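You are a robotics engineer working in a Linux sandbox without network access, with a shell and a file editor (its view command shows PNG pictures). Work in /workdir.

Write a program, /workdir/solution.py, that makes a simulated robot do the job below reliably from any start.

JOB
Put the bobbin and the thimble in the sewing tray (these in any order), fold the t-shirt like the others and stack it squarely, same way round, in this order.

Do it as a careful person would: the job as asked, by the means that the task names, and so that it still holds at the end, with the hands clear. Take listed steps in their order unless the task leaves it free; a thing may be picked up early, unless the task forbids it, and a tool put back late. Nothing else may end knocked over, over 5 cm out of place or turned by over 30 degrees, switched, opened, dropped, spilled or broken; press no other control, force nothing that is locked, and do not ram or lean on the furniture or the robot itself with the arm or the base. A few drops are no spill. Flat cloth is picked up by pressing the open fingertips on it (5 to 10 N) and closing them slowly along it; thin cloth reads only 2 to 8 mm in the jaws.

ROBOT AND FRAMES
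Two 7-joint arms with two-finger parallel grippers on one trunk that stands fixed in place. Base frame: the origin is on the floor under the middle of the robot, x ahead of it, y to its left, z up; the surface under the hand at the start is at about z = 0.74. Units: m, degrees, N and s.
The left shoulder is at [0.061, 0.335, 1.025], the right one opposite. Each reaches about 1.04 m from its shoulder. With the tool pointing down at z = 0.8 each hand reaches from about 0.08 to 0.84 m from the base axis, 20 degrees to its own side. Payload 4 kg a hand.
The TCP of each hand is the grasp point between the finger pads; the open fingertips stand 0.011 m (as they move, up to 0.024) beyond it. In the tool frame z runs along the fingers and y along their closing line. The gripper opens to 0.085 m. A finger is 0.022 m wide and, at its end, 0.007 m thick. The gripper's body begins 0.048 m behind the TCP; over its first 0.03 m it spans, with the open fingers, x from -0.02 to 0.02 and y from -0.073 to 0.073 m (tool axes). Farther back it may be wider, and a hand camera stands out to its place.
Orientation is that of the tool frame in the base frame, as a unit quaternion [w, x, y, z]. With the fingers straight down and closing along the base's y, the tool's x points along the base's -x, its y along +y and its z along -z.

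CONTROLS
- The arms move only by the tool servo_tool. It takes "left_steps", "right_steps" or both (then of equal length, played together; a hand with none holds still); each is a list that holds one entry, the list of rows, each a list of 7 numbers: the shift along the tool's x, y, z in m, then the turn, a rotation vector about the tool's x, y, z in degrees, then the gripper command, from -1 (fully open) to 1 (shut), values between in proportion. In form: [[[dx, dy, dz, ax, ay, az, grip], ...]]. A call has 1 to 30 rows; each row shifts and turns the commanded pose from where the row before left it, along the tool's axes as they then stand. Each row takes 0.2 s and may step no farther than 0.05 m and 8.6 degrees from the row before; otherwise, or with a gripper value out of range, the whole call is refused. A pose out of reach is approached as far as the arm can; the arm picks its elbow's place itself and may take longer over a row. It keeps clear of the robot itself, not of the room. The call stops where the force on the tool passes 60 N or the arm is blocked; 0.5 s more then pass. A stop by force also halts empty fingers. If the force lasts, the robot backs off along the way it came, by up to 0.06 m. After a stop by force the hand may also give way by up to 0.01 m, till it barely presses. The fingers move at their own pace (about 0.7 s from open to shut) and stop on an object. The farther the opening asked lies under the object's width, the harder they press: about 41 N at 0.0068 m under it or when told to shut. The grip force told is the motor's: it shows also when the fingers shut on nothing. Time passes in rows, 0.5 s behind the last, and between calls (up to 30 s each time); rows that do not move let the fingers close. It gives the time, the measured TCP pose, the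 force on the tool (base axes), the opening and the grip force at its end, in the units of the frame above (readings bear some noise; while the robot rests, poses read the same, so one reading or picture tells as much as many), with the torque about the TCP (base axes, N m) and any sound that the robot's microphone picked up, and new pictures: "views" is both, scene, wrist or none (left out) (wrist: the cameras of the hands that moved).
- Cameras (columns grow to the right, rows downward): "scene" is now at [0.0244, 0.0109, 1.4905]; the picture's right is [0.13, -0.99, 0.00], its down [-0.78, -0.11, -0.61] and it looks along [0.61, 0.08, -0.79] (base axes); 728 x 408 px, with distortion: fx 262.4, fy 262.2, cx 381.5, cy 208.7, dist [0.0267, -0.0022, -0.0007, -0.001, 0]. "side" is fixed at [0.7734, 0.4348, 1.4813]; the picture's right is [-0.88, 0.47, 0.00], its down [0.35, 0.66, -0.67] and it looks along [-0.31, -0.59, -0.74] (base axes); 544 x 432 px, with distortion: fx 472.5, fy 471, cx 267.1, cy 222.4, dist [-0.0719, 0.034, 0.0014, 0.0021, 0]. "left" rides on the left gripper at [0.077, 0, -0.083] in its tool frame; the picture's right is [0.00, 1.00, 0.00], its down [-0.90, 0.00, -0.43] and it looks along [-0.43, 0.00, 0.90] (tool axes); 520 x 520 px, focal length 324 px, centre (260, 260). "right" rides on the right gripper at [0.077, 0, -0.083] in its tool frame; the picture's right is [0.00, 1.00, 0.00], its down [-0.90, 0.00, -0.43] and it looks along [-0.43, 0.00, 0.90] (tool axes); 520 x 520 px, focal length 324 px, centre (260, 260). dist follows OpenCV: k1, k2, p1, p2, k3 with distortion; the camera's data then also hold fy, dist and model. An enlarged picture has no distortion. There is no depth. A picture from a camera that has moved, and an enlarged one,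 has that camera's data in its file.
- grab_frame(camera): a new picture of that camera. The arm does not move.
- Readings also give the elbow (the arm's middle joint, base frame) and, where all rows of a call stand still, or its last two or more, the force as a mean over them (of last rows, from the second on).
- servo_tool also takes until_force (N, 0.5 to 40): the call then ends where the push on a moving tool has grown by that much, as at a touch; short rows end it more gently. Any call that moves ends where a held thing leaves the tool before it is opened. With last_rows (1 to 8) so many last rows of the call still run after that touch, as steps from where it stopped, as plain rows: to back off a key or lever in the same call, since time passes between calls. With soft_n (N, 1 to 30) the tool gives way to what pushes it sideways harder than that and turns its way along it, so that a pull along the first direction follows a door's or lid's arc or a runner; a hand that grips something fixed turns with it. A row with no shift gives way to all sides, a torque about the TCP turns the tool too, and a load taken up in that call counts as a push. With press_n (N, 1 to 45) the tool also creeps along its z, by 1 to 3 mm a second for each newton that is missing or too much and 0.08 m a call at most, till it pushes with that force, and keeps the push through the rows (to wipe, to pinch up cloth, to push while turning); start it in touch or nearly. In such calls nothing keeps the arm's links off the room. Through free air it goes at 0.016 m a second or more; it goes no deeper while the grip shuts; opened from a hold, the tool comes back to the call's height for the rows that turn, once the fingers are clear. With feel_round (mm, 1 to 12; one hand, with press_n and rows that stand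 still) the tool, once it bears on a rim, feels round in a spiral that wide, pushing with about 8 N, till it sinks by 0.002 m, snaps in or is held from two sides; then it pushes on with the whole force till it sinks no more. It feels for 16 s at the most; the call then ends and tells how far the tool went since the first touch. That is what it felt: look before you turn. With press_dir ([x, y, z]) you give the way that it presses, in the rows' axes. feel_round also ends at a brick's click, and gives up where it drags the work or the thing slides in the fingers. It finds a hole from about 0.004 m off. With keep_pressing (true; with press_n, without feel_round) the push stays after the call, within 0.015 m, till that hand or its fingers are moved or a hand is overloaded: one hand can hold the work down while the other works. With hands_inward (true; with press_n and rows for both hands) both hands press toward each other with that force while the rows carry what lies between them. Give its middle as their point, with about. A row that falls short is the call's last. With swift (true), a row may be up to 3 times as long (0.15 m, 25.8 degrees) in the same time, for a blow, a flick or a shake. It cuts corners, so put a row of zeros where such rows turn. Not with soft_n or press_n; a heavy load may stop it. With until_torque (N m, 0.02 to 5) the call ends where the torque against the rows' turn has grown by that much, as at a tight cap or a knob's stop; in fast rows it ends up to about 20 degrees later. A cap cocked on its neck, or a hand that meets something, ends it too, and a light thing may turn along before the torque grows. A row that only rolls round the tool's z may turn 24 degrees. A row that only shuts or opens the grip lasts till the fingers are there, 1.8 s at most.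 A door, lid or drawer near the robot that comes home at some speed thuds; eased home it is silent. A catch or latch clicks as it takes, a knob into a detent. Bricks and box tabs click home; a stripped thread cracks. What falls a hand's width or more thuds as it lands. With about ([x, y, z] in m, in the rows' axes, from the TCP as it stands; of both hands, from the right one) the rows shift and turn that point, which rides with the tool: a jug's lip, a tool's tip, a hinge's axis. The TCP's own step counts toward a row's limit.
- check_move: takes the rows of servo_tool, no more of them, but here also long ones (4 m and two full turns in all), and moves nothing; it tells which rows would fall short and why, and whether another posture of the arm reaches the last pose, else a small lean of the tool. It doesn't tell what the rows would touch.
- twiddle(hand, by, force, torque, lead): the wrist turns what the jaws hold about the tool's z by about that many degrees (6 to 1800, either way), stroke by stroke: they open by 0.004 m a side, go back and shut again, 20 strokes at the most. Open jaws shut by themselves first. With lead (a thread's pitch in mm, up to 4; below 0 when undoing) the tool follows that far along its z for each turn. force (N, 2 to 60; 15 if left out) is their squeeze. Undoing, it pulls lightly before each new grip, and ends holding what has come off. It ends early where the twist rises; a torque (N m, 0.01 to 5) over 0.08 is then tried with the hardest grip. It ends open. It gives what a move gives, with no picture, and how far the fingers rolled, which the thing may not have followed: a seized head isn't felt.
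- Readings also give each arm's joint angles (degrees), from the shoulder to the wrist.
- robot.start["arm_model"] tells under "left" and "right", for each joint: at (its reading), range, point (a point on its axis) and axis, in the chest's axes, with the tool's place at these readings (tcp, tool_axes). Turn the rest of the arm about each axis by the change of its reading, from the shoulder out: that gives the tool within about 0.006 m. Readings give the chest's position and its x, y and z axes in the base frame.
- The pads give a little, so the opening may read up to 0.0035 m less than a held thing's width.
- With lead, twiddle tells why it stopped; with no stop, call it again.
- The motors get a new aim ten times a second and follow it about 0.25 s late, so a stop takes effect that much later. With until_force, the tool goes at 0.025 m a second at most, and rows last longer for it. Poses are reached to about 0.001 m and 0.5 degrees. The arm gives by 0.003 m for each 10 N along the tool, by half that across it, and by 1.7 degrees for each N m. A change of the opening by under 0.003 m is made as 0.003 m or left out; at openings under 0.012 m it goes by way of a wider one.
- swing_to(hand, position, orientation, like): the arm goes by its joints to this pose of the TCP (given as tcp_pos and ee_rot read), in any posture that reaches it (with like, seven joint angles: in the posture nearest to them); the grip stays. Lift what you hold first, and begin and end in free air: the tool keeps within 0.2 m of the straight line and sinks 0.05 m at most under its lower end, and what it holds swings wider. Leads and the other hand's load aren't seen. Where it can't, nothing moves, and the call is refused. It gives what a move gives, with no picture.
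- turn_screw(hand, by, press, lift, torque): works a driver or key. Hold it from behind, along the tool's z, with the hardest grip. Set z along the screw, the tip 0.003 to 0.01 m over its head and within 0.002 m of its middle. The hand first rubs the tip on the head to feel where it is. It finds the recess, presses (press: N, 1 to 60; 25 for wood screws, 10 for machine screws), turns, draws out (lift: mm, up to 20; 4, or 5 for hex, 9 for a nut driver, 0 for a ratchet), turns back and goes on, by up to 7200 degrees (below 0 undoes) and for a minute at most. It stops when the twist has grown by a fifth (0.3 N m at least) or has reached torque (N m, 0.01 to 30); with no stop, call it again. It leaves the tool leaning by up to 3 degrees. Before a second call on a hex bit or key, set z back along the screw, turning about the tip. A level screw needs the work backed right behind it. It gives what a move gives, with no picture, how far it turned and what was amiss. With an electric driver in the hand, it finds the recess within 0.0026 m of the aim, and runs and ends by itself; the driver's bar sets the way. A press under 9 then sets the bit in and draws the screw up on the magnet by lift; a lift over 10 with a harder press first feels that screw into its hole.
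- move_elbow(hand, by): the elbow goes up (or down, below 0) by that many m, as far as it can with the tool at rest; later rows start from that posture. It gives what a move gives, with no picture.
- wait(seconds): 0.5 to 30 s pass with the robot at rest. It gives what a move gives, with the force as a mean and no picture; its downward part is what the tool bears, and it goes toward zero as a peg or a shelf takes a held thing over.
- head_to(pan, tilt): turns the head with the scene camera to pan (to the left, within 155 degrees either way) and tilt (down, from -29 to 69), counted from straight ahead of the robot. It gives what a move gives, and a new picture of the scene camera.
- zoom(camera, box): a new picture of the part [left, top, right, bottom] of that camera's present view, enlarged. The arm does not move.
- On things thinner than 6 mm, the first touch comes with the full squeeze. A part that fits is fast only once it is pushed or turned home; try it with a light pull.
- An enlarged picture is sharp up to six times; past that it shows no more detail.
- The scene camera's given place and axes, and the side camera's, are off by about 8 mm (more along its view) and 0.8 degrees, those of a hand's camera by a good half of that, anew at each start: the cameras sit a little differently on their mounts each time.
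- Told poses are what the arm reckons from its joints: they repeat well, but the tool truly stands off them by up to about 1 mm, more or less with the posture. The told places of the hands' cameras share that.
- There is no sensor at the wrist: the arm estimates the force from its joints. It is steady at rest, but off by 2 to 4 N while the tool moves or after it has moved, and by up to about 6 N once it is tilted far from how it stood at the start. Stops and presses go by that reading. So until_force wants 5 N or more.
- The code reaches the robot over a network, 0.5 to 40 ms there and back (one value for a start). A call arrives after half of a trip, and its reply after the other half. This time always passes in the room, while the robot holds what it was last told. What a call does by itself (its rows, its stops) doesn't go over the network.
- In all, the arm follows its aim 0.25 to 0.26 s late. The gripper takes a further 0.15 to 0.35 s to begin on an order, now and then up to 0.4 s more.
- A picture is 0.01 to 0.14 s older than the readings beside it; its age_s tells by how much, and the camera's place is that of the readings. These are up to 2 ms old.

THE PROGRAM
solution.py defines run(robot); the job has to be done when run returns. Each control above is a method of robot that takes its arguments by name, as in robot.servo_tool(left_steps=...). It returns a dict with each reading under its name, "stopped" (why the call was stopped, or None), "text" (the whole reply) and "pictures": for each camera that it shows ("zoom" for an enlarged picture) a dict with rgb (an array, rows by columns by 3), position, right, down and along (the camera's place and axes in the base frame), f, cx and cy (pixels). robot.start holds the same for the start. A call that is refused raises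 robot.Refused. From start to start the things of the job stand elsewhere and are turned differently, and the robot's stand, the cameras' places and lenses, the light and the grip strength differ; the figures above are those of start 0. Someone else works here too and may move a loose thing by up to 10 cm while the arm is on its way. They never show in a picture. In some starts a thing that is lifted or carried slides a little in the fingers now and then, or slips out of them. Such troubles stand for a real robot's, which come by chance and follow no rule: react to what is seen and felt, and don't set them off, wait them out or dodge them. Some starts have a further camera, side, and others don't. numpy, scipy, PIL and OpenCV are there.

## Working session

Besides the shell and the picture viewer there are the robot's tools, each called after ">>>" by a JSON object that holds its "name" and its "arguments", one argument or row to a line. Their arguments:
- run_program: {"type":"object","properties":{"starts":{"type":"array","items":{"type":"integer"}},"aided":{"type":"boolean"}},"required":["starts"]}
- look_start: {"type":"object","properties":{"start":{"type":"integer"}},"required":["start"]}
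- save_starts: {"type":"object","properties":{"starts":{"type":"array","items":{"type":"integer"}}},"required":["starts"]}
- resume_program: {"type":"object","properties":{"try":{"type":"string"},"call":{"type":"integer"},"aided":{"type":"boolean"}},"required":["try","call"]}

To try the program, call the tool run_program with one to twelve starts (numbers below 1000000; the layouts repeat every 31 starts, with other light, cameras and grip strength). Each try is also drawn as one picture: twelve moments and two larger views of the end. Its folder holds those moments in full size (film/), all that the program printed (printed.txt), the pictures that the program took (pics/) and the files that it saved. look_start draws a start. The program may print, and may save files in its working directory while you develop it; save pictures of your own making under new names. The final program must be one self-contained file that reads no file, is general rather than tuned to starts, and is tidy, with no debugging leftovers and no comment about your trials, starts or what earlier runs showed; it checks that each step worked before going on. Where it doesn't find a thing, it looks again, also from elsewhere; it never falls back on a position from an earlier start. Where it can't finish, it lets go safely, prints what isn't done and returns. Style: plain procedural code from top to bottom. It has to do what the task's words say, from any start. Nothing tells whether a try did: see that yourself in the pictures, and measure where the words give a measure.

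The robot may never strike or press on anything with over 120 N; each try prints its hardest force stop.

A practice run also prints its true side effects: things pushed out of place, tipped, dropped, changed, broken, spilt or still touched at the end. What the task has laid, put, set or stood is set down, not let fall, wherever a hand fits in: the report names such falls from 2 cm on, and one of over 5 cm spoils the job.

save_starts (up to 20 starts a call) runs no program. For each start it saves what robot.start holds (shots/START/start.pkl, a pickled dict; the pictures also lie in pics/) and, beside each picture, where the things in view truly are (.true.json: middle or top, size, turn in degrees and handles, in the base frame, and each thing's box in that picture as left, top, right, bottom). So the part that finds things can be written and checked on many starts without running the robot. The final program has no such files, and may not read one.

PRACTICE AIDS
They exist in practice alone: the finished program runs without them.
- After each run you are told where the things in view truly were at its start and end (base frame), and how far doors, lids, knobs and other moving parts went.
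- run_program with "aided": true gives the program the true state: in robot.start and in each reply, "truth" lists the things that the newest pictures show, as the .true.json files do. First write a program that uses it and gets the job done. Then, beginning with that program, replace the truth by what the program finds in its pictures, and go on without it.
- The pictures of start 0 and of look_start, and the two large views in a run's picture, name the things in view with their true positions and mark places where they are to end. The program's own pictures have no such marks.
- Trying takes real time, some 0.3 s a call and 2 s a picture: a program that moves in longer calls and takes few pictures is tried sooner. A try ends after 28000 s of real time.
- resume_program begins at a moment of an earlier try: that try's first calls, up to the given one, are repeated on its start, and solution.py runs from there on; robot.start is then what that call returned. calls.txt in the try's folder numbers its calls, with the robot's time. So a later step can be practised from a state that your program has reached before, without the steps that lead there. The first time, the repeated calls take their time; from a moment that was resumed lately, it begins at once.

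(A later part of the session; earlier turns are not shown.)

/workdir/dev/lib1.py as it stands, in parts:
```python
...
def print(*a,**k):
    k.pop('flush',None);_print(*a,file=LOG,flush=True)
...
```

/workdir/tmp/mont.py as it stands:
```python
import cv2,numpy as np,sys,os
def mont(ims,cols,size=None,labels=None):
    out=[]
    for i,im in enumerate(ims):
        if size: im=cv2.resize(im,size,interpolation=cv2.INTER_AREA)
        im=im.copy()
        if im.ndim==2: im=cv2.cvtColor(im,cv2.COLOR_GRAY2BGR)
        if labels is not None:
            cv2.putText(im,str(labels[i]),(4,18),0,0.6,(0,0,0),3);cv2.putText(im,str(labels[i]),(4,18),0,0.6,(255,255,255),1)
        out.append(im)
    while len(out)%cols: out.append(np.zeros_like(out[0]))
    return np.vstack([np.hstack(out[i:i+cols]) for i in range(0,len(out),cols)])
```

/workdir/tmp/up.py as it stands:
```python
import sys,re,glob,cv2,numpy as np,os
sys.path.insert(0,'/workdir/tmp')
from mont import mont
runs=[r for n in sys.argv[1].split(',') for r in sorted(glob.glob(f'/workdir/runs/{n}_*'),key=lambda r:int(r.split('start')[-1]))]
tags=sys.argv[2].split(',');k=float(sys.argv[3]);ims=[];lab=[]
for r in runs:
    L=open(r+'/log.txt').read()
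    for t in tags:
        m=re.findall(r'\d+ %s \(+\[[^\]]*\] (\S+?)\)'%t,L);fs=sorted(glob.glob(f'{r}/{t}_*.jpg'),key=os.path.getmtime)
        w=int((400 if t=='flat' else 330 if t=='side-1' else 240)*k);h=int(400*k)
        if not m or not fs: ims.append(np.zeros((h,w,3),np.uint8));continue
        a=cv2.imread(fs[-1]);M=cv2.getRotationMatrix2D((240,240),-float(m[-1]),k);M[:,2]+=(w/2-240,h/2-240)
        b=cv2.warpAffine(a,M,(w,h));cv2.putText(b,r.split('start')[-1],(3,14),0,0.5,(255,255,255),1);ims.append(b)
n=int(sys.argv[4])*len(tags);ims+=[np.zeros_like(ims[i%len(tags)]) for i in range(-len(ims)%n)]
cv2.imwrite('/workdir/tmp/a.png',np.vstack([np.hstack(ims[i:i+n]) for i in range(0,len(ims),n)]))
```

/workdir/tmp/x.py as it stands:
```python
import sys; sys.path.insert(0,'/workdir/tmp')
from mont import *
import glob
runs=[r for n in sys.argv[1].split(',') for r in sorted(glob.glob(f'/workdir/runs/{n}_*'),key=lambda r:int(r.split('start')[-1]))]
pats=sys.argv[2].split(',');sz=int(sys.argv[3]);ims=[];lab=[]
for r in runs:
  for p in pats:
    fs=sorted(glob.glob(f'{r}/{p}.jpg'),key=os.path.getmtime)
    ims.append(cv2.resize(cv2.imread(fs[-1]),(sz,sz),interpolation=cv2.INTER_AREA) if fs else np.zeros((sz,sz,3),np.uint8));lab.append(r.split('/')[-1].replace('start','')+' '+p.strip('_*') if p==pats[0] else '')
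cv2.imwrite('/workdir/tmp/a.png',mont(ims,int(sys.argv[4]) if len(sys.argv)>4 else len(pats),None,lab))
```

>>> {"name": "run_program", "arguments": {
  "starts": [24,55,86,117,148,179,210,241,272,303,334,365]
}}

```text
start 24: the program ran to its end; ended at 576 s after 200 calls; force stops 0; side effects: none; picture: runs/034_start24/film.png
truly, at the start (base frame, m): bobbin middle [0.526, -0.02, 0.759], turned 74.0 degrees; tee tray top [0.482, 0.09, 0.744], turned 0.0 degrees; thimble middle [0.277, -0.133, 0.751], turned -174.0 degrees; baby t-shirt middle [0.555, -0.17, 0.763], its own corners (two of the hem, then the upper outer ends) [[0.618, -0.208, 0.775], [0.469, -0.236, 0.742], [0.524, -0.078, 0.741], [0.634, -0.188, 0.767]], the middle of its top edge [0.628, -0.203, 0.742], 25% lying open; sewing tray middle [0.482, 0.09, 0.754], turned 0.0 degrees; reel divider middle [0.443, 0.24, 0.771], turned 0.0 degrees; end cheek middle [0.405, 0.225, 0.771], turned 0.0 degrees; reel divider middle [0.481, 0.24, 0.771], turned 0.0 degrees; end cheek middle [0.519, 0.225, 0.771], turned 0.0 degrees; reel divider middle [0.367, 0.24, 0.771], turned 0.0 degrees; reel divider middle [0.557, 0.24, 0.771], turned 0.0 degrees; upright holder middle [0.462, 0.24, 0.747], turned 0.0 degrees; folded baby t-shirt middle [0.621, -0.421, 0.77], turned -85.0 degrees; folded baby t-shirt middle [0.631, -0.414, 0.75], turned -88.0 degrees
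truly, at the end (base frame, m): bobbin middle [0.509, 0.09, 0.763], turned 103.0 degrees; tee tray top [0.482, 0.09, 0.744], turned 0.0 degrees; thimble middle [0.454, 0.09, 0.755], turned -114.0 degrees; baby t-shirt middle [0.607, -0.415, 0.794], its own corners (two of the hem, then the upper outer ends) [[0.653, -0.368, 0.782], [0.645, -0.477, 0.79], [0.624, -0.392, 0.795], [0.605, -0.451, 0.793]], the middle of its top edge [0.717, -0.417, 0.774], 29% lying open; reel rod middle [0.4, 0.428, 0.764], turned -180.0 degrees; guide bar middle [0.336, 0.425, 0.764], turned -180.0 degrees; rod knob middle [0.367, 0.425, 0.759], turned -180.0 degrees; rod holder middle [0.367, 0.425, 0.752], turned -90.0 degrees; dispenser board middle [0.531, 0.425, 0.75], turned -90.0 degrees; reel divider middle [0.367, 0.24, 0.771], turned 0.0 degrees; reel divider middle [0.443, 0.24, 0.771], turned 0.0 degrees; end cheek middle [0.405, 0.225, 0.771], turned 0.0 degrees; reel divider middle [0.481, 0.24, 0.771], turned 0.0 degrees; folded baby t-shirt middle [0.622, -0.421, 0.77], turned -85.0 degrees; upright holder middle [0.462, 0.24, 0.747], turned 0.0 degrees; end cheek middle [0.519, 0.225, 0.771], turned 0.0 degrees

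start 55: the program ran to its end; ended at 529 s after 190 calls; force stops 0; side effects: none; picture: runs/034_start55/film.png
truly, at the start (base frame, m): bobbin middle [0.526, -0.02, 0.759], turned 74.0 degrees; tee tray top [0.482, 0.09, 0.744], turned 0.0 degrees; thimble middle [0.277, -0.133, 0.751], turned -174.0 degrees; baby t-shirt middle [0.555, -0.17, 0.763], its own corners (two of the hem, then the upper outer ends) [[0.618, -0.208, 0.775], [0.469, -0.237, 0.742], [0.524, -0.078, 0.741], [0.634, -0.188, 0.767]], the middle of its top edge [0.628, -0.203, 0.742], 25% lying open; sewing tray middle [0.482, 0.09, 0.754], turned 0.0 degrees; folded baby t-shirt middle [0.621, -0.421, 0.77], turned -85.0 degrees; reel divider middle [0.443, 0.24, 0.771], turned 0.0 degrees; end cheek middle [0.405, 0.225, 0.771], turned 0.0 degrees; reel divider middle [0.481, 0.24, 0.771], turned 0.0 degrees; end cheek middle [0.519, 0.225, 0.771], turned 0.0 degrees; folded baby t-shirt middle [0.631, -0.414, 0.75], turned -88.0 degrees; reel divider middle [0.367, 0.24, 0.771], turned 0.0 degrees; reel divider middle [0.557, 0.24, 0.771], turned 0.0 degrees; upright holder middle [0.462, 0.24, 0.747], turned 0.0 degrees
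truly, at the end (base frame, m): bobbin middle [0.509, 0.089, 0.763], turned 119.0 degrees; tee tray top [0.482, 0.09, 0.744], turned 0.0 degrees; thimble middle [0.456, 0.09, 0.755], turned -107.0 degrees; baby t-shirt middle [0.618, -0.421, 0.794], its own corners (two of the hem, then the upper outer ends) [[0.676, -0.361, 0.782], [0.686, -0.458, 0.787], [0.633, -0.367, 0.794], [0.645, -0.463, 0.795]], the middle of its top edge [0.707, -0.418, 0.782], 28% lying open; reel rod middle [0.4, 0.428, 0.764], turned -180.0 degrees; guide bar middle [0.336, 0.425, 0.764], turned -180.0 degrees; rod knob middle [0.368, 0.425, 0.759], turned -180.0 degrees; rod holder middle [0.367, 0.425, 0.752], turned -90.0 degrees; dispenser board middle [0.531, 0.425, 0.75], turned -90.0 degrees; reel divider middle [0.367, 0.24, 0.771], turned 0.0 degrees; reel divider middle [0.443, 0.24, 0.771], turned 0.0 degrees; end cheek middle [0.405, 0.225, 0.771], turned 0.0 degrees; reel divider middle [0.481, 0.24, 0.771], turned 0.0 degrees; upright holder middle [0.462, 0.24, 0.747], turned 0.0 degrees; folded baby t-shirt middle [0.624, -0.425, 0.77], turned -85.0 degrees; end cheek middle [0.519, 0.225, 0.771], turned 0.0 degrees

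start 86: the program ran to its end; ended at 560 s after 194 calls; force stops 0; side effects: none; picture: runs/034_start86/film.png
truly, at the start (base frame, m): bobbin middle [0.526, -0.02, 0.759], turned 74.0 degrees; tee tray top [0.482, 0.09, 0.744], turned 0.0 degrees; thimble middle [0.277, -0.133, 0.751], turned -174.0 degrees; baby t-shirt middle [0.555, -0.17, 0.763], its own corners (two of the hem, then the upper outer ends) [[0.618, -0.208, 0.775], [0.469, -0.237, 0.742], [0.524, -0.078, 0.741], [0.634, -0.188, 0.767]], the middle of its top edge [0.628, -0.203, 0.742], 25% lying open; sewing tray middle [0.482, 0.09, 0.754], turned 0.0 degrees; end cheek middle [0.519, 0.225, 0.771], turned 0.0 degrees; reel divider middle [0.557, 0.24, 0.771], turned 0.0 degrees; reel divider middle [0.481, 0.24, 0.771], turned 0.0 degrees; reel divider middle [0.443, 0.24, 0.771], turned 0.0 degrees; end cheek middle [0.405, 0.225, 0.771], turned 0.0 degrees; upright holder middle [0.462, 0.24, 0.747], turned 0.0 degrees; reel divider middle [0.367, 0.24, 0.771], turned 0.0 degrees; folded baby t-shirt middle [0.621, -0.421, 0.77], turned -85.0 degrees; folded baby t-shirt middle [0.631, -0.414, 0.75], turned -88.0 degrees; dispenser board middle [0.531, 0.425, 0.75], turned -90.0 degrees; dispenser leaflet middle [0.761, 0.425, 0.873], turned -90.0 degrees
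truly, at the end (base frame, m): bobbin middle [0.512, 0.09, 0.763], turned 104.0 degrees; tee tray top [0.482, 0.09, 0.744], turned 0.0 degrees; thimble middle [0.458, 0.09, 0.755], turned -114.0 degrees; baby t-shirt middle [0.616, -0.419, 0.794], its own corners (two of the hem, then the upper outer ends) [[0.647, -0.375, 0.782], [0.634, -0.451, 0.782], [0.641, -0.374, 0.803], [0.636, -0.474, 0.781]], the middle of its top edge [0.715, -0.4, 0.769], 28% lying open; reel rod middle [0.4, 0.428, 0.764], turned -180.0 degrees; guide bar middle [0.336, 0.425, 0.764], turned -180.0 degrees; rod knob middle [0.368, 0.425, 0.759], turned -180.0 degrees; rod holder middle [0.367, 0.425, 0.752], turned -90.0 degrees; dispenser board middle [0.531, 0.425, 0.75], turned -90.0 degrees; reel divider middle [0.367, 0.24, 0.771], turned 0.0 degrees; reel divider middle [0.443, 0.24, 0.771], turned 0.0 degrees; end cheek middle [0.405, 0.225, 0.771], turned 0.0 degrees; reel divider middle [0.481, 0.24, 0.771], turned 0.0 degrees; folded baby t-shirt middle [0.621, -0.421, 0.77], turned -85.0 degrees; upright holder middle [0.462, 0.24, 0.747], turned 0.0 degrees; end cheek middle [0.519, 0.225, 0.771], turned 0.0 degrees

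start 117: the program ran to its end; ended at 545 s after 189 calls; force stops 0; side effects: none; picture: runs/034_start117/film.png
truly, at the start (base frame, m): bobbin middle [0.526, -0.02, 0.759], turned 74.0 degrees; tee tray top [0.482, 0.09, 0.744], turned 0.0 degrees; thimble middle [0.277, -0.133, 0.751], turned -174.0 degrees; baby t-shirt middle [0.555, -0.17, 0.763], its own corners (two of the hem, then the upper outer ends) [[0.618, -0.208, 0.775], [0.469, -0.237, 0.742], [0.524, -0.078, 0.741], [0.634, -0.188, 0.767]], the middle of its top edge [0.628, -0.203, 0.742], 25% lying open; folded baby t-shirt middle [0.621, -0.421, 0.77], turned -85.0 degrees; folded baby t-shirt middle [0.631, -0.414, 0.75], turned -88.0 degrees; sewing tray middle [0.482, 0.09, 0.754], turned 0.0 degrees; reel divider middle [0.443, 0.24, 0.771], turned 0.0 degrees; end cheek middle [0.405, 0.225, 0.771], turned 0.0 degrees; reel divider middle [0.481, 0.24, 0.771], turned 0.0 degrees; end cheek middle [0.519, 0.225, 0.771], turned 0.0 degrees; reel divider middle [0.367, 0.24, 0.771], turned 0.0 degrees; reel divider middle [0.557, 0.24, 0.771], turned 0.0 degrees; upright holder middle [0.462, 0.24, 0.747], turned 0.0 degrees
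truly, at the end (base frame, m): bobbin middle [0.508, 0.089, 0.763], turned 119.0 degrees; tee tray top [0.482, 0.09, 0.744], turned 0.0 degrees; thimble middle [0.454, 0.089, 0.755], turned -131.0 degrees; baby t-shirt middle [0.597, -0.417, 0.793], its own corners (two of the hem, then the upper outer ends) [[0.608, -0.373, 0.783], [0.617, -0.477, 0.782], [0.63, -0.377, 0.799], [0.615, -0.423, 0.781]], the middle of its top edge [0.704, -0.394, 0.782], 29% lying open; reel rod middle [0.4, 0.428, 0.764], turned -180.0 degrees; guide bar middle [0.336, 0.425, 0.764], turned -180.0 degrees; rod knob middle [0.368, 0.425, 0.759], turned -180.0 degrees; rod holder middle [0.367, 0.425, 0.752], turned -90.0 degrees; dispenser board middle [0.531, 0.425, 0.75], turned -90.0 degrees; reel divider middle [0.367, 0.24, 0.771], turned 0.0 degrees; reel divider middle [0.443, 0.24, 0.771], turned 0.0 degrees; end cheek middle [0.405, 0.225, 0.771], turned 0.0 degrees; reel divider middle [0.481, 0.24, 0.771], turned 0.0 degrees; upright holder middle [0.462, 0.24, 0.747], turned 0.0 degrees; folded baby t-shirt middle [0.626, -0.435, 0.77], turned -82.0 degrees; end cheek middle [0.519, 0.225, 0.771], turned 0.0 degrees

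start 148: the program ran to its end; ended at 513 s after 191 calls; force stops 0; side effects: none; picture: runs/034_start148/film.png
truly, at the start (base frame, m): bobbin middle [0.526, -0.02, 0.759], turned 74.0 degrees; tee tray top [0.482, 0.09, 0.744], turned 0.0 degrees; thimble middle [0.277, -0.133, 0.751], turned -174.0 degrees; baby t-shirt middle [0.555, -0.17, 0.763], its own corners (two of the hem, then the upper outer ends) [[0.618, -0.208, 0.775], [0.469, -0.236, 0.742], [0.524, -0.078, 0.741], [0.634, -0.188, 0.767]], the middle of its top edge [0.628, -0.203, 0.742], 25% lying open; folded baby t-shirt middle [0.621, -0.421, 0.77], turned -85.0 degrees; sewing tray middle [0.482, 0.09, 0.754], turned 0.0 degrees; folded baby t-shirt middle [0.631, -0.414, 0.75], turned -88.0 degrees; reel divider middle [0.443, 0.24, 0.771], turned 0.0 degrees; end cheek middle [0.405, 0.225, 0.771], turned 0.0 degrees; reel divider middle [0.481, 0.24, 0.771], turned 0.0 degrees; end cheek middle [0.519, 0.225, 0.771], turned 0.0 degrees; reel divider middle [0.367, 0.24, 0.771], turned 0.0 degrees; reel divider middle [0.557, 0.24, 0.771], turned 0.0 degrees; upright holder middle [0.462, 0.24, 0.747], turned 0.0 degrees
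truly, at the end (base frame, m): bobbin middle [0.509, 0.09, 0.763], turned 120.0 degrees; tee tray top [0.482, 0.09, 0.744], turned 0.0 degrees; thimble middle [0.457, 0.09, 0.755], turned -131.0 degrees; baby t-shirt middle [0.618, -0.415, 0.794], its own corners (two of the hem, then the upper outer ends) [[0.68, -0.36, 0.784], [0.662, -0.461, 0.782], [0.631, -0.38, 0.798], [0.659, -0.446, 0.797]], the middle of its top edge [0.714, -0.394, 0.773], 29% lying open; reel rod middle [0.4, 0.428, 0.764], turned -180.0 degrees; guide bar middle [0.336, 0.425, 0.764], turned -180.0 degrees; rod knob middle [0.367, 0.425, 0.759], turned -180.0 degrees; rod holder middle [0.367, 0.425, 0.752], turned -90.0 degrees; dispenser board middle [0.531, 0.425, 0.75], turned -90.0 degrees; reel divider middle [0.367, 0.24, 0.771], turned 0.0 degrees; reel divider middle [0.443, 0.24, 0.771], turned 0.0 degrees; end cheek middle [0.405, 0.225, 0.771], turned 0.0 degrees; reel divider middle [0.481, 0.24, 0.771], turned 0.0 degrees; folded baby t-shirt middle [0.622, -0.421, 0.77], turned -85.0 degrees; upright holder middle [0.462, 0.24, 0.747], turned 0.0 degrees; end cheek middle [0.519, 0.225, 0.771], turned 0.0 degrees

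start 179: the program ran to its end; ended at 578 s after 205 calls; force stops 0; side effects: none; picture: runs/034_start179/film.png
truly, at the start (base frame, m): bobbin middle [0.526, -0.02, 0.759], turned 74.0 degrees; tee tray top [0.482, 0.09, 0.744], turned 0.0 degrees; thimble middle [0.277, -0.133, 0.751], turned -174.0 degrees; baby t-shirt middle [0.555, -0.17, 0.763], its own corners (two of the hem, then the upper outer ends) [[0.618, -0.208, 0.775], [0.469, -0.237, 0.742], [0.524, -0.078, 0.741], [0.634, -0.188, 0.767]], the middle of its top edge [0.628, -0.203, 0.742], 25% lying open; sewing tray middle [0.482, 0.09, 0.754], turned 0.0 degrees; reel divider middle [0.443, 0.24, 0.771], turned 0.0 degrees; end cheek middle [0.405, 0.225, 0.771], turned 0.0 degrees; reel divider middle [0.481, 0.24, 0.771], turned 0.0 degrees; end cheek middle [0.519, 0.225, 0.771], turned 0.0 degrees; reel divider middle [0.367, 0.24, 0.771], turned 0.0 degrees; reel divider middle [0.557, 0.24, 0.771], turned 0.0 degrees; upright holder middle [0.462, 0.24, 0.747], turned 0.0 degrees; folded baby t-shirt middle [0.621, -0.421, 0.77], turned -85.0 degrees; folded baby t-shirt middle [0.631, -0.414, 0.75], turned -88.0 degrees
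truly, at the end (base frame, m): bobbin middle [0.51, 0.089, 0.763], turned 102.0 degrees; tee tray top [0.482, 0.09, 0.744], turned 0.0 degrees; thimble middle [0.455, 0.09, 0.755], turned -114.0 degrees; baby t-shirt middle [0.612, -0.419, 0.793], its own corners (two of the hem, then the upper outer ends) [[0.683, -0.363, 0.784], [0.68, -0.467, 0.785], [0.618, -0.366, 0.8], [0.622, -0.453, 0.788]], the middle of its top edge [0.713, -0.415, 0.779], 28% lying open; reel rod middle [0.4, 0.428, 0.764], turned -180.0 degrees; guide bar middle [0.336, 0.425, 0.764], turned -180.0 degrees; rod knob middle [0.368, 0.425, 0.759], turned -180.0 degrees; rod holder middle [0.367, 0.425, 0.752], turned -90.0 degrees; dispenser board middle [0.531, 0.425, 0.75], turned -90.0 degrees; reel divider middle [0.367, 0.24, 0.771], turned 0.0 degrees; reel divider middle [0.443, 0.24, 0.771], turned 0.0 degrees; end cheek middle [0.405, 0.225, 0.771], turned 0.0 degrees; reel divider middle [0.481, 0.24, 0.771], turned 0.0 degrees; folded baby t-shirt middle [0.621, -0.421, 0.77], turned -85.0 degrees; upright holder middle [0.462, 0.24, 0.747], turned 0.0 degrees; end cheek middle [0.519, 0.225, 0.771], turned 0.0 degrees

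start 210: the program ran to its end; ended at 537 s after 201 calls; force stops 0; side effects: none; picture: runs/034_start210/film.png
truly, at the start (base frame, m): bobbin middle [0.526, -0.02, 0.759], turned 74.0 degrees; tee tray top [0.482, 0.09, 0.744], turned 0.0 degrees; thimble middle [0.277, -0.133, 0.751], turned -174.0 degrees; baby t-shirt middle [0.555, -0.17, 0.763], its own corners (two of the hem, then the upper outer ends) [[0.618, -0.208, 0.775], [0.469, -0.236, 0.742], [0.524, -0.078, 0.741], [0.634, -0.188, 0.767]], the middle of its top edge [0.628, -0.203, 0.742], 25% lying open; sewing tray middle [0.482, 0.09, 0.754], turned 0.0 degrees; end cheek middle [0.519, 0.225, 0.771], turned 0.0 degrees; reel divider middle [0.557, 0.24, 0.771], turned 0.0 degrees; reel divider middle [0.481, 0.24, 0.771], turned 0.0 degrees; reel divider middle [0.443, 0.24, 0.771], turned 0.0 degrees; end cheek middle [0.405, 0.225, 0.771], turned 0.0 degrees; upright holder middle [0.462, 0.24, 0.747], turned 0.0 degrees; folded baby t-shirt middle [0.621, -0.421, 0.77], turned -85.0 degrees; folded baby t-shirt middle [0.631, -0.414, 0.75], turned -88.0 degrees; reel divider middle [0.367, 0.24, 0.771], turned 0.0 degrees; dispenser board middle [0.531, 0.425, 0.75], turned -90.0 degrees; dispenser leaflet middle [0.761, 0.425, 0.873], turned -90.0 degrees
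truly, at the end (base frame, m): bobbin middle [0.507, 0.09, 0.763], turned 104.0 degrees; tee tray top [0.482, 0.09, 0.744], turned 0.0 degrees; thimble middle [0.456, 0.091, 0.755], turned 160.0 degrees; baby t-shirt middle [0.614, -0.395, 0.788], its own corners (two of the hem, then the upper outer ends) [[0.683, -0.404, 0.783], [0.563, -0.357, 0.784], [0.602, -0.425, 0.79], [0.553, -0.51, 0.742]], the middle of its top edge [0.543, -0.384, 0.782], 39% lying open; reel rod middle [0.4, 0.428, 0.764], turned -180.0 degrees; guide bar middle [0.336, 0.425, 0.764], turned -180.0 degrees; rod knob middle [0.367, 0.425, 0.759], turned -180.0 degrees; rod holder middle [0.367, 0.425, 0.752], turned -90.0 degrees; dispenser board middle [0.531, 0.425, 0.75], turned -90.0 degrees; reel divider middle [0.367, 0.24, 0.771], turned 0.0 degrees; reel divider middle [0.443, 0.24, 0.771], turned 0.0 degrees; end cheek middle [0.405, 0.225, 0.771], turned 0.0 degrees; reel divider middle [0.481, 0.24, 0.771], turned 0.0 degrees; folded baby t-shirt middle [0.622, -0.421, 0.77], turned -85.0 degrees; upright holder middle [0.462, 0.24, 0.747], turned 0.0 degrees; end cheek middle [0.519, 0.225, 0.771], turned 0.0 degrees

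start 241: the program ran to its end; ended at 538 s after 187 calls; force stops 0; side effects: none; picture: runs/034_start241/film.png
truly, at the start (base frame, m): bobbin middle [0.526, -0.02, 0.759], turned 74.0 degrees; tee tray top [0.482, 0.09, 0.744], turned 0.0 degrees; thimble middle [0.277, -0.133, 0.751], turned -174.0 degrees; baby t-shirt middle [0.555, -0.17, 0.763], its own corners (two of the hem, then the upper outer ends) [[0.618, -0.208, 0.775], [0.469, -0.236, 0.742], [0.524, -0.078, 0.741], [0.634, -0.188, 0.767]], the middle of its top edge [0.628, -0.203, 0.742], 25% lying open; folded baby t-shirt middle [0.621, -0.421, 0.77], turned -85.0 degrees; folded baby t-shirt middle [0.631, -0.414, 0.75], turned -88.0 degrees; sewing tray middle [0.482, 0.09, 0.754], turned 0.0 degrees; reel divider middle [0.443, 0.24, 0.771], turned 0.0 degrees; end cheek middle [0.405, 0.225, 0.771], turned 0.0 degrees; reel divider middle [0.481, 0.24, 0.771], turned 0.0 degrees; end cheek middle [0.519, 0.225, 0.771], turned 0.0 degrees; reel divider middle [0.367, 0.24, 0.771], turned 0.0 degrees; reel divider middle [0.557, 0.24, 0.771], turned 0.0 degrees; upright holder middle [0.462, 0.24, 0.747], turned 0.0 degrees
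truly, at the end (base frame, m): bobbin middle [0.509, 0.091, 0.763], turned 119.0 degrees; tee tray top [0.482, 0.09, 0.744], turned 0.0 degrees; thimble middle [0.454, 0.091, 0.755], turned -113.0 degrees; baby t-shirt middle [0.604, -0.423, 0.792], its own corners (two of the hem, then the upper outer ends) [[0.67, -0.349, 0.782], [0.681, -0.457, 0.791], [0.614, -0.385, 0.795], [0.606, -0.452, 0.792]], the middle of its top edge [0.695, -0.439, 0.783], 30% lying open; reel rod middle [0.4, 0.428, 0.764], turned -180.0 degrees; guide bar middle [0.336, 0.425, 0.764], turned -180.0 degrees; rod knob middle [0.367, 0.425, 0.759], turned -180.0 degrees; rod holder middle [0.367, 0.425, 0.752], turned -90.0 degrees; dispenser board middle [0.531, 0.425, 0.75], turned -90.0 degrees; reel divider middle [0.367, 0.24, 0.771], turned 0.0 degrees; reel divider middle [0.443, 0.24, 0.771], turned 0.0 degrees; end cheek middle [0.405, 0.225, 0.771], turned 0.0 degrees; reel divider middle [0.481, 0.24, 0.771], turned 0.0 degrees; folded baby t-shirt middle [0.621, -0.423, 0.77], turned -85.0 degrees; upright holder middle [0.462, 0.24, 0.747], turned 0.0 degrees; end cheek middle [0.519, 0.225, 0.771], turned 0.0 degrees

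start 272: the program ran to its end; ended at 192 s after 72 calls; force stops 0; side effects: none; picture: runs/034_start272/film.png
truly, at the start (base frame, m): bobbin middle [0.526, -0.02, 0.759], turned 74.0 degrees; tee tray top [0.482, 0.09, 0.744], turned 0.0 degrees; thimble middle [0.277, -0.133, 0.751], turned -174.0 degrees; baby t-shirt middle [0.555, -0.17, 0.763], its own corners (two of the hem, then the upper outer ends) [[0.618, -0.208, 0.775], [0.469, -0.237, 0.742], [0.524, -0.078, 0.741], [0.634, -0.188, 0.767]], the middle of its top edge [0.628, -0.203, 0.742], 25% lying open; end cheek middle [0.519, 0.225, 0.771], turned 0.0 degrees; folded baby t-shirt middle [0.621, -0.421, 0.77], turned -85.0 degrees; reel divider middle [0.557, 0.24, 0.771], turned 0.0 degrees; reel divider middle [0.481, 0.24, 0.771], turned 0.0 degrees; sewing tray middle [0.482, 0.09, 0.754], turned 0.0 degrees; reel divider middle [0.443, 0.24, 0.771], turned 0.0 degrees; folded baby t-shirt middle [0.631, -0.414, 0.75], turned -88.0 degrees; end cheek middle [0.405, 0.225, 0.771], turned 0.0 degrees; upright holder middle [0.462, 0.24, 0.747], turned 0.0 degrees; reel divider middle [0.367, 0.24, 0.771], turned 0.0 degrees; dispenser board middle [0.531, 0.425, 0.75], turned -90.0 degrees; dispenser leaflet middle [0.761, 0.425, 0.873], turned -90.0 degrees
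truly, at the end (base frame, m): bobbin middle [0.511, 0.089, 0.763], turned 120.0 degrees; tee tray top [0.482, 0.09, 0.744], turned 0.0 degrees; thimble middle [0.456, 0.088, 0.755], turned -104.0 degrees; baby t-shirt middle [0.417, -0.111, 0.759], its own corners (two of the hem, then the upper outer ends) [[0.496, -0.082, 0.76], [0.434, -0.235, 0.742], [0.286, -0.123, 0.754], [0.482, -0.03, 0.743]], the middle of its top edge [0.479, -0.064, 0.743], 31% lying open; reel rod middle [0.4, 0.428, 0.764], turned -180.0 degrees; guide bar middle [0.336, 0.425, 0.764], turned -180.0 degrees; rod knob middle [0.368, 0.425, 0.759], turned -180.0 degrees; rod holder middle [0.367, 0.425, 0.752], turned -90.0 degrees; dispenser board middle [0.531, 0.425, 0.75], turned -90.0 degrees; reel divider middle [0.367, 0.24, 0.771], turned 0.0 degrees; reel divider middle [0.443, 0.24, 0.771], turned 0.0 degrees; end cheek middle [0.405, 0.225, 0.771], turned 0.0 degrees; reel divider middle [0.481, 0.24, 0.771], turned 0.0 degrees; upright holder middle [0.462, 0.24, 0.747], turned 0.0 degrees; end cheek middle [0.519, 0.225, 0.771], turned 0.0 degrees; sewing tray middle [0.482, 0.09, 0.754], turned 0.0 degrees
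Not done: not flat

start 303: the program ran to its end; ended at 145 s after 54 calls; force stops 0; side effects: none; picture: runs/034_start303/film.png
truly, at the start (base frame, m): bobbin middle [0.526, -0.02, 0.759], turned 74.0 degrees; tee tray top [0.482, 0.09, 0.744], turned 0.0 degrees; thimble middle [0.277, -0.133, 0.751], turned -174.0 degrees; baby t-shirt middle [0.555, -0.17, 0.763], its own corners (two of the hem, then the upper outer ends) [[0.618, -0.208, 0.775], [0.469, -0.237, 0.742], [0.524, -0.078, 0.741], [0.634, -0.188, 0.767]], the middle of its top edge [0.628, -0.203, 0.742], 25% lying open; sewing tray middle [0.482, 0.09, 0.754], turned 0.0 degrees; folded baby t-shirt middle [0.621, -0.421, 0.77], turned -85.0 degrees; reel divider middle [0.443, 0.24, 0.771], turned 0.0 degrees; end cheek middle [0.405, 0.225, 0.771], turned 0.0 degrees; reel divider middle [0.481, 0.24, 0.771], turned 0.0 degrees; end cheek middle [0.519, 0.225, 0.771], turned 0.0 degrees; folded baby t-shirt middle [0.631, -0.414, 0.75], turned -88.0 degrees; reel divider middle [0.367, 0.24, 0.771], turned 0.0 degrees; reel divider middle [0.557, 0.24, 0.771], turned 0.0 degrees; upright holder middle [0.462, 0.24, 0.747], turned 0.0 degrees
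truly, at the end (base frame, m): bobbin middle [0.509, 0.09, 0.763], turned 41.0 degrees; tee tray top [0.482, 0.09, 0.744], turned 0.0 degrees; thimble middle [0.455, 0.09, 0.755], turned 155.0 degrees; baby t-shirt middle [0.555, -0.17, 0.763], its own corners (two of the hem, then the upper outer ends) [[0.618, -0.208, 0.775], [0.469, -0.237, 0.742], [0.524, -0.078, 0.741], [0.634, -0.188, 0.767]], the middle of its top edge [0.628, -0.203, 0.742], 25% lying open; reel divider middle [0.367, 0.24, 0.771], turned 0.0 degrees; end cheek middle [0.405, 0.225, 0.771], turned 0.0 degrees; folded baby t-shirt middle [0.621, -0.421, 0.77], turned -85.0 degrees; reel divider middle [0.443, 0.24, 0.771], turned 0.0 degrees; sewing tray middle [0.482, 0.09, 0.754], turned 0.0 degrees; folded baby t-shirt middle [0.631, -0.414, 0.75], turned -88.0 degrees; reel divider middle [0.481, 0.24, 0.771], turned 0.0 degrees; upright holder middle [0.462, 0.24, 0.747], turned 0.0 degrees; end cheek middle [0.519, 0.225, 0.771], turned 0.0 degrees; reel divider middle [0.557, 0.24, 0.771], turned 0.0 degrees; guide bar middle [0.336, 0.425, 0.764], turned -180.0 degrees; rod knob middle [0.368, 0.425, 0.759], turned -180.0 degrees
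Not done: the shirt is out of the arms' safe reach

start 334: the program ran to its end; ended at 494 s after 180 calls; force stops 0; side effects: none; picture: runs/034_start334/film.png
truly, at the start (base frame, m): bobbin middle [0.526, -0.02, 0.759], turned 74.0 degrees; tee tray top [0.482, 0.09, 0.744], turned 0.0 degrees; thimble middle [0.277, -0.133, 0.751], turned -174.0 degrees; baby t-shirt middle [0.555, -0.17, 0.763], its own corners (two of the hem, then the upper outer ends) [[0.618, -0.208, 0.775], [0.469, -0.237, 0.742], [0.524, -0.078, 0.741], [0.634, -0.188, 0.767]], the middle of its top edge [0.628, -0.203, 0.742], 25% lying open; sewing tray middle [0.482, 0.09, 0.754], turned 0.0 degrees; folded baby t-shirt middle [0.621, -0.421, 0.77], turned -85.0 degrees; reel divider middle [0.443, 0.24, 0.771], turned 0.0 degrees; end cheek middle [0.405, 0.225, 0.771], turned 0.0 degrees; reel divider middle [0.481, 0.24, 0.771], turned 0.0 degrees; end cheek middle [0.519, 0.225, 0.771], turned 0.0 degrees; folded baby t-shirt middle [0.631, -0.414, 0.75], turned -88.0 degrees; reel divider middle [0.367, 0.24, 0.771], turned 0.0 degrees; reel divider middle [0.557, 0.24, 0.771], turned 0.0 degrees; upright holder middle [0.462, 0.24, 0.747], turned 0.0 degrees
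truly, at the end (base frame, m): bobbin middle [0.511, 0.089, 0.763], turned 120.0 degrees; tee tray top [0.482, 0.09, 0.744], turned 0.0 degrees; thimble middle [0.459, 0.091, 0.755], turned -143.0 degrees; baby t-shirt middle [0.614, -0.423, 0.793], its own corners (two of the hem, then the upper outer ends) [[0.621, -0.391, 0.788], [0.697, -0.465, 0.789], [0.625, -0.373, 0.797], [0.649, -0.463, 0.796]], the middle of its top edge [0.705, -0.433, 0.787], 29% lying open; reel rod middle [0.4, 0.428, 0.764], turned -180.0 degrees; guide bar middle [0.336, 0.425, 0.764], turned -180.0 degrees; rod knob middle [0.368, 0.425, 0.759], turned -180.0 degrees; rod holder middle [0.367, 0.425, 0.752], turned -90.0 degrees; dispenser board middle [0.531, 0.425, 0.75], turned -90.0 degrees; reel divider middle [0.367, 0.24, 0.771], turned 0.0 degrees; reel divider middle [0.443, 0.24, 0.771], turned 0.0 degrees; end cheek middle [0.405, 0.225, 0.771], turned 0.0 degrees; reel divider middle [0.481, 0.24, 0.771], turned 0.0 degrees; folded baby t-shirt middle [0.622, -0.433, 0.77], turned -80.0 degrees; upright holder middle [0.462, 0.24, 0.747], turned 0.0 degrees; end cheek middle [0.519, 0.225, 0.771], turned 0.0 degrees

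start 365: the program ran to its end; ended at 537 s after 195 calls; force stops 0; side effects: none; picture: runs/034_start365/film.png
truly, at the start (base frame, m): bobbin middle [0.526, -0.02, 0.759], turned 74.0 degrees; tee tray top [0.482, 0.09, 0.744], turned 0.0 degrees; thimble middle [0.277, -0.133, 0.751], turned -174.0 degrees; baby t-shirt middle [0.555, -0.17, 0.763], its own corners (two of the hem, then the upper outer ends) [[0.618, -0.208, 0.775], [0.469, -0.236, 0.742], [0.524, -0.078, 0.741], [0.634, -0.188, 0.767]], the middle of its top edge [0.628, -0.203, 0.742], 25% lying open; sewing tray middle [0.482, 0.09, 0.754], turned 0.0 degrees; reel divider middle [0.443, 0.24, 0.771], turned 0.0 degrees; end cheek middle [0.405, 0.225, 0.771], turned 0.0 degrees; reel divider middle [0.481, 0.24, 0.771], turned 0.0 degrees; end cheek middle [0.519, 0.225, 0.771], turned 0.0 degrees; reel divider middle [0.367, 0.24, 0.771], turned 0.0 degrees; reel divider middle [0.557, 0.24, 0.771], turned 0.0 degrees; upright holder middle [0.462, 0.24, 0.747], turned 0.0 degrees; folded baby t-shirt middle [0.621, -0.421, 0.77], turned -85.0 degrees; folded baby t-shirt middle [0.631, -0.414, 0.75], turned -88.0 degrees
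truly, at the end (base frame, m): bobbin middle [0.51, 0.089, 0.763], turned 103.0 degrees; tee tray top [0.482, 0.09, 0.744], turned 0.0 degrees; thimble middle [0.457, 0.089, 0.755], turned -114.0 degrees; baby t-shirt middle [0.611, -0.42, 0.794], its own corners (two of the hem, then the upper outer ends) [[0.668, -0.362, 0.785], [0.654, -0.487, 0.784], [0.635, -0.362, 0.793], [0.649, -0.446, 0.792]], the middle of its top edge [0.7, -0.425, 0.782], 29% lying open; reel rod middle [0.4, 0.428, 0.764], turned -180.0 degrees; guide bar middle [0.336, 0.425, 0.764], turned -180.0 degrees; rod knob middle [0.367, 0.425, 0.759], turned -180.0 degrees; rod holder middle [0.367, 0.425, 0.752], turned -90.0 degrees; dispenser board middle [0.531, 0.425, 0.75], turned -90.0 degrees; reel divider middle [0.367, 0.24, 0.771], turned 0.0 degrees; reel divider middle [0.443, 0.24, 0.771], turned 0.0 degrees; end cheek middle [0.405, 0.225, 0.771], turned 0.0 degrees; reel divider middle [0.481, 0.24, 0.771], turned 0.0 degrees; folded baby t-shirt middle [0.622, -0.422, 0.77], turned -85.0 degrees; upright holder middle [0.462, 0.24, 0.747], turned 0.0 degrees; end cheek middle [0.519, 0.225, 0.771], turned 0.0 degrees
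```

```bash
cd /workdir && python3 tmp/up.py 034 flat,side-1,side1 0.6 3 && cp tmp/a.png tmp/b.png && python3 tmp/x.py 034 'bundle_*,end' 250 6; for r in $(ls -d runs/034_* | sort -t t -k3 -n); do echo "$r $(grep -h TUNE $r/log.txt | cut -c8-) $(grep -h '^[0-9]* side1' $r/log.txt | sed 's/.*\[\[/[[/; s/top.*//' | python3 -c "
import sys,re,numpy as np
t=sys.stdin.read();a=np.array(re.findall(r'-?\d*\.\d*',t),float)
print((np.diff(a.reshape(2,-1),axis=0)[0]*1000).round() if len(a) else '')") $(grep -h -E 'bundle' $r/log.txt | tail -1| awk '{print $(NF-3),$(NF-2)}') $(grep -h -E 'STOP|refused|GIVEUP' $r/log.txt | cut -c1-80)"; done
```

```text
runs/034_start24 {'comb': 0, 'hk': 0.3, 'phi': 0} [116. 137. 148. 147. 147. 150. 148.] 0.1741 0.1515 
runs/034_start55 {'comb': 0.02, 'hk': 0.3, 'phi': 0} [108. 128. 136. 132. 135. 145. 148.] 0.1598 0.1484 
runs/034_start86 {'comb': 0, 'hk': 0.55, 'phi': 0} [122. 135. 139. 139. 137. 139. 139.] 0.1692 0.1503 
runs/034_start117 {'comb': 0.02, 'hk': 0.55, 'phi': 0} [106. 127. 135. 133. 134. 146. 147.] 0.1712 0.1495 
runs/034_start148 {'comb': 0, 'hk': 0.8, 'phi': 0} [157. 156. 148. 141. 138. 141. 150.] 0.1718 0.1609 
runs/034_start179 {'comb': 0.02, 'hk': 0.8, 'phi': 0} [125. 142. 151. 150. 145. 144. 138.] 0.1663 0.1525 
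runs/034_start210 {'comb': 0, 'hk': 0.3, 'phi': -8} [118. 167. 176. 181. 185. 182. 180.] 0.1677 0.1869 508 STOP stopped in row 2 (right hand): the held thing left the tool; the comman
runs/034_start241 {'comb': 0.02, 'hk': 0.3, 'phi': -8} [136. 145. 155. 155. 153. 153. 153.] 0.1619 0.1741 
runs/034_start272 {'comb': 0, 'hk': 0.55, 'phi': -8}   169 STOP stopped in row 7 (right hand): the held thing left the tool; the comman
192 GIVEUP not flat
runs/034_start303 {'comb': 0.02, 'hk': 0.55, 'phi': -8}   145 GIVEUP the shirt is out of the arms' safe reach
runs/034_start334 {'comb': 0, 'hk': 0.8, 'phi': -8} [ 92. 132. 141. 144. 138. 137. 142.] 0.1635 0.158 
runs/034_start365 {'comb': 0.02, 'hk': 0.8, 'phi': -8} [165. 160. 157. 153. 146. 150. 144.] 0.1773 0.1578 
```

View /workdir/tmp/b.png

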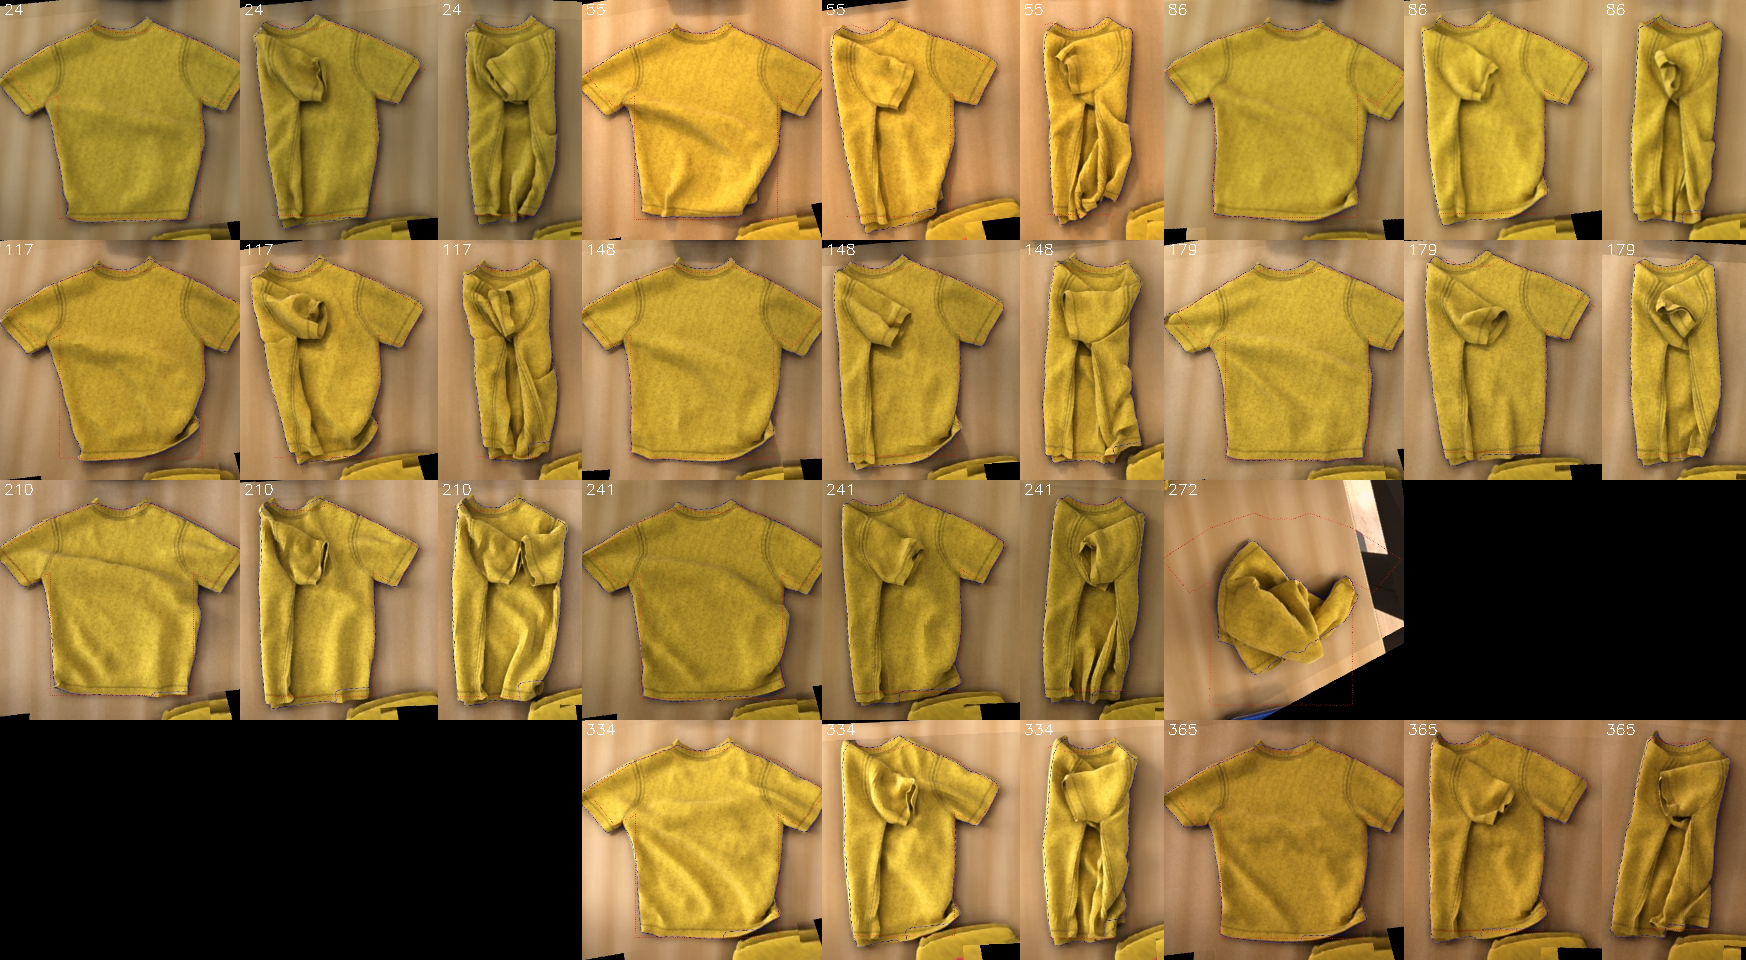

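View /workdir/tmp/a.png

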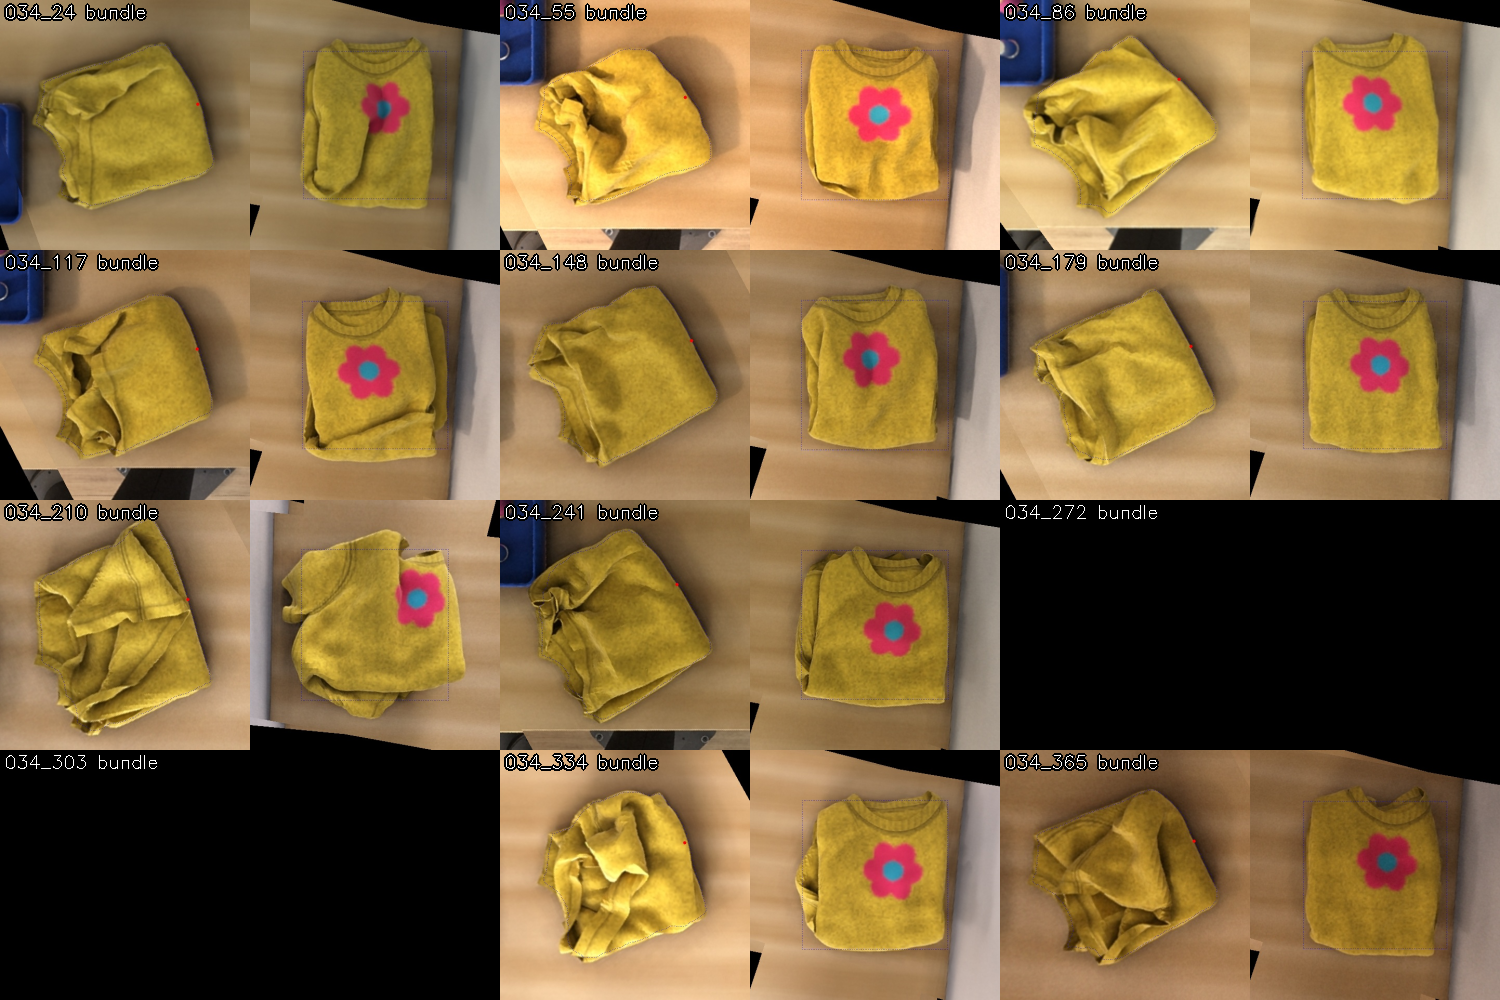

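```bash
cd /workdir && ls runs/020_start55 | head -30; ls -d src*; python3 tmp/x.py 034 'pre,end' 200 8; grep -A3 "route lay" runs/020_start55/log.txt runs/034_start55/log.txt -h | cut -c1-220; for s in 020_start55 034_start55; do grep -h "^[0-9]* lies" runs/$s/log.txt; t=$(grep -h "pinch right" runs/$s/log.txt | head -2 | tail -1| cut -d' ' -f1); awk -v t=$t '$1>t-1 && $1<t+22' runs/$s/joints.txt 2>/dev/null| sed -E 's/\[[^]]*\] (\[[^]]*\]) \[[^]]*\]/\1/g' | head -8; done
```

```text
calls.txt
end.jpg
endH.jpg
endO.jpg
film
film.png
flatH_2.jpg
flat_2.jpg
hang_scene.jpg
hang_side.jpg
heapH_1.jpg
heap_1.jpg
held_scene.jpg
held_side.jpg
log.txt
map.jpg
pics
printed.txt
side-1H_3.jpg
side-1_3.jpg
side1H_4.jpg
side1_4.jpg
solution.py
state.pkl
src
src_029
src_old
128 route lay 1.523 {'left': 0, 'right': 0} real 187 None
128     left (-4,-0,-0) (-4,0,-0) (-4,0,-0) (-4,0,-0) (19,1,-1) (42,4,-0) (42,20,-8) (41,16,-6) (42,2,1) (42,-0,1) (43,-0,0) (43,-0,0) (43,-0,0)
128     right (-238,0,-0) (-238,0,-0) (-238,0,-0) (-238,0,-0) (-215,1,0) (-192,5,2) (-193,22,5) (-192,17,4) (-192,3,1) (-192,0,0) (-192,-0,0) (-192,-0,0) (-192,-0,0)
154 pinch left [ 0.521 -0.081  0.744 -3.551  0.107 -0.233] 0.0015 25.5
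--
135 route lay 2.36 {'left': 0, 'right': 0} real 223 None
135     left (-2,0,0) (-2,0,-0) (-2,-0,-0) (-2,-0,-1) (21,0,-2) (44,5,-6) (44,24,-16) (45,21,-13) (44,-7,9) (44,-2,2) (44,-0,0) (44,-0,0) (44,-0,0)
135     right (-237,-0,-0) (-237,-0,0) (-237,-0,0) (-237,-0,0) (-214,-2,1) (-190,-9,-1) (-191,14,1) (-191,9,1) (-191,2,0) (-191,1,0) (-191,0,-0) (-191,0,-0) (-191,0,-0)
162 pinch left [ 0.523 -0.081  0.745 -2.406  0.446 -0.582] 0 19.5
113 lies (0.003337 [ 0.51  -0.312] 99.78 0.03051 0.05379)
119 lies (0.003337 [ 0.51  -0.312] 99.78 0.03051 0.03424)
180.8 [ 0.521 -0.077  0.769] 0.0015 [ 0.479 -0.235  0.766] 0.0019 
186.1 [ 0.704 -0.03   1.164] 0.0015 [ 0.746 -0.259  1.083] 0.0019 
187.4 [ 0.704 -0.03   1.163] 0.0015 [ 0.746 -0.259  1.083] 0.0019 
193.6 [ 0.286 -0.11   0.772] 0.0015 [ 0.403 -0.32   0.77 ] 0.0019 
194.7 [ 0.286 -0.11   0.772] 0.0195 [ 0.403 -0.32   0.77 ] 0.0201 
196.6 [ 0.285 -0.11   0.907] 0.0195 [ 0.4   -0.319  0.908] 0.0201 
197.9 [ 0.285 -0.11   0.906] 0.0595 [ 0.4   -0.319  0.908] 0.0601 
202.6 [0.38  0.445 1.044] 0.0595 [ 0.4   -0.319  0.908] 0.0601 
```

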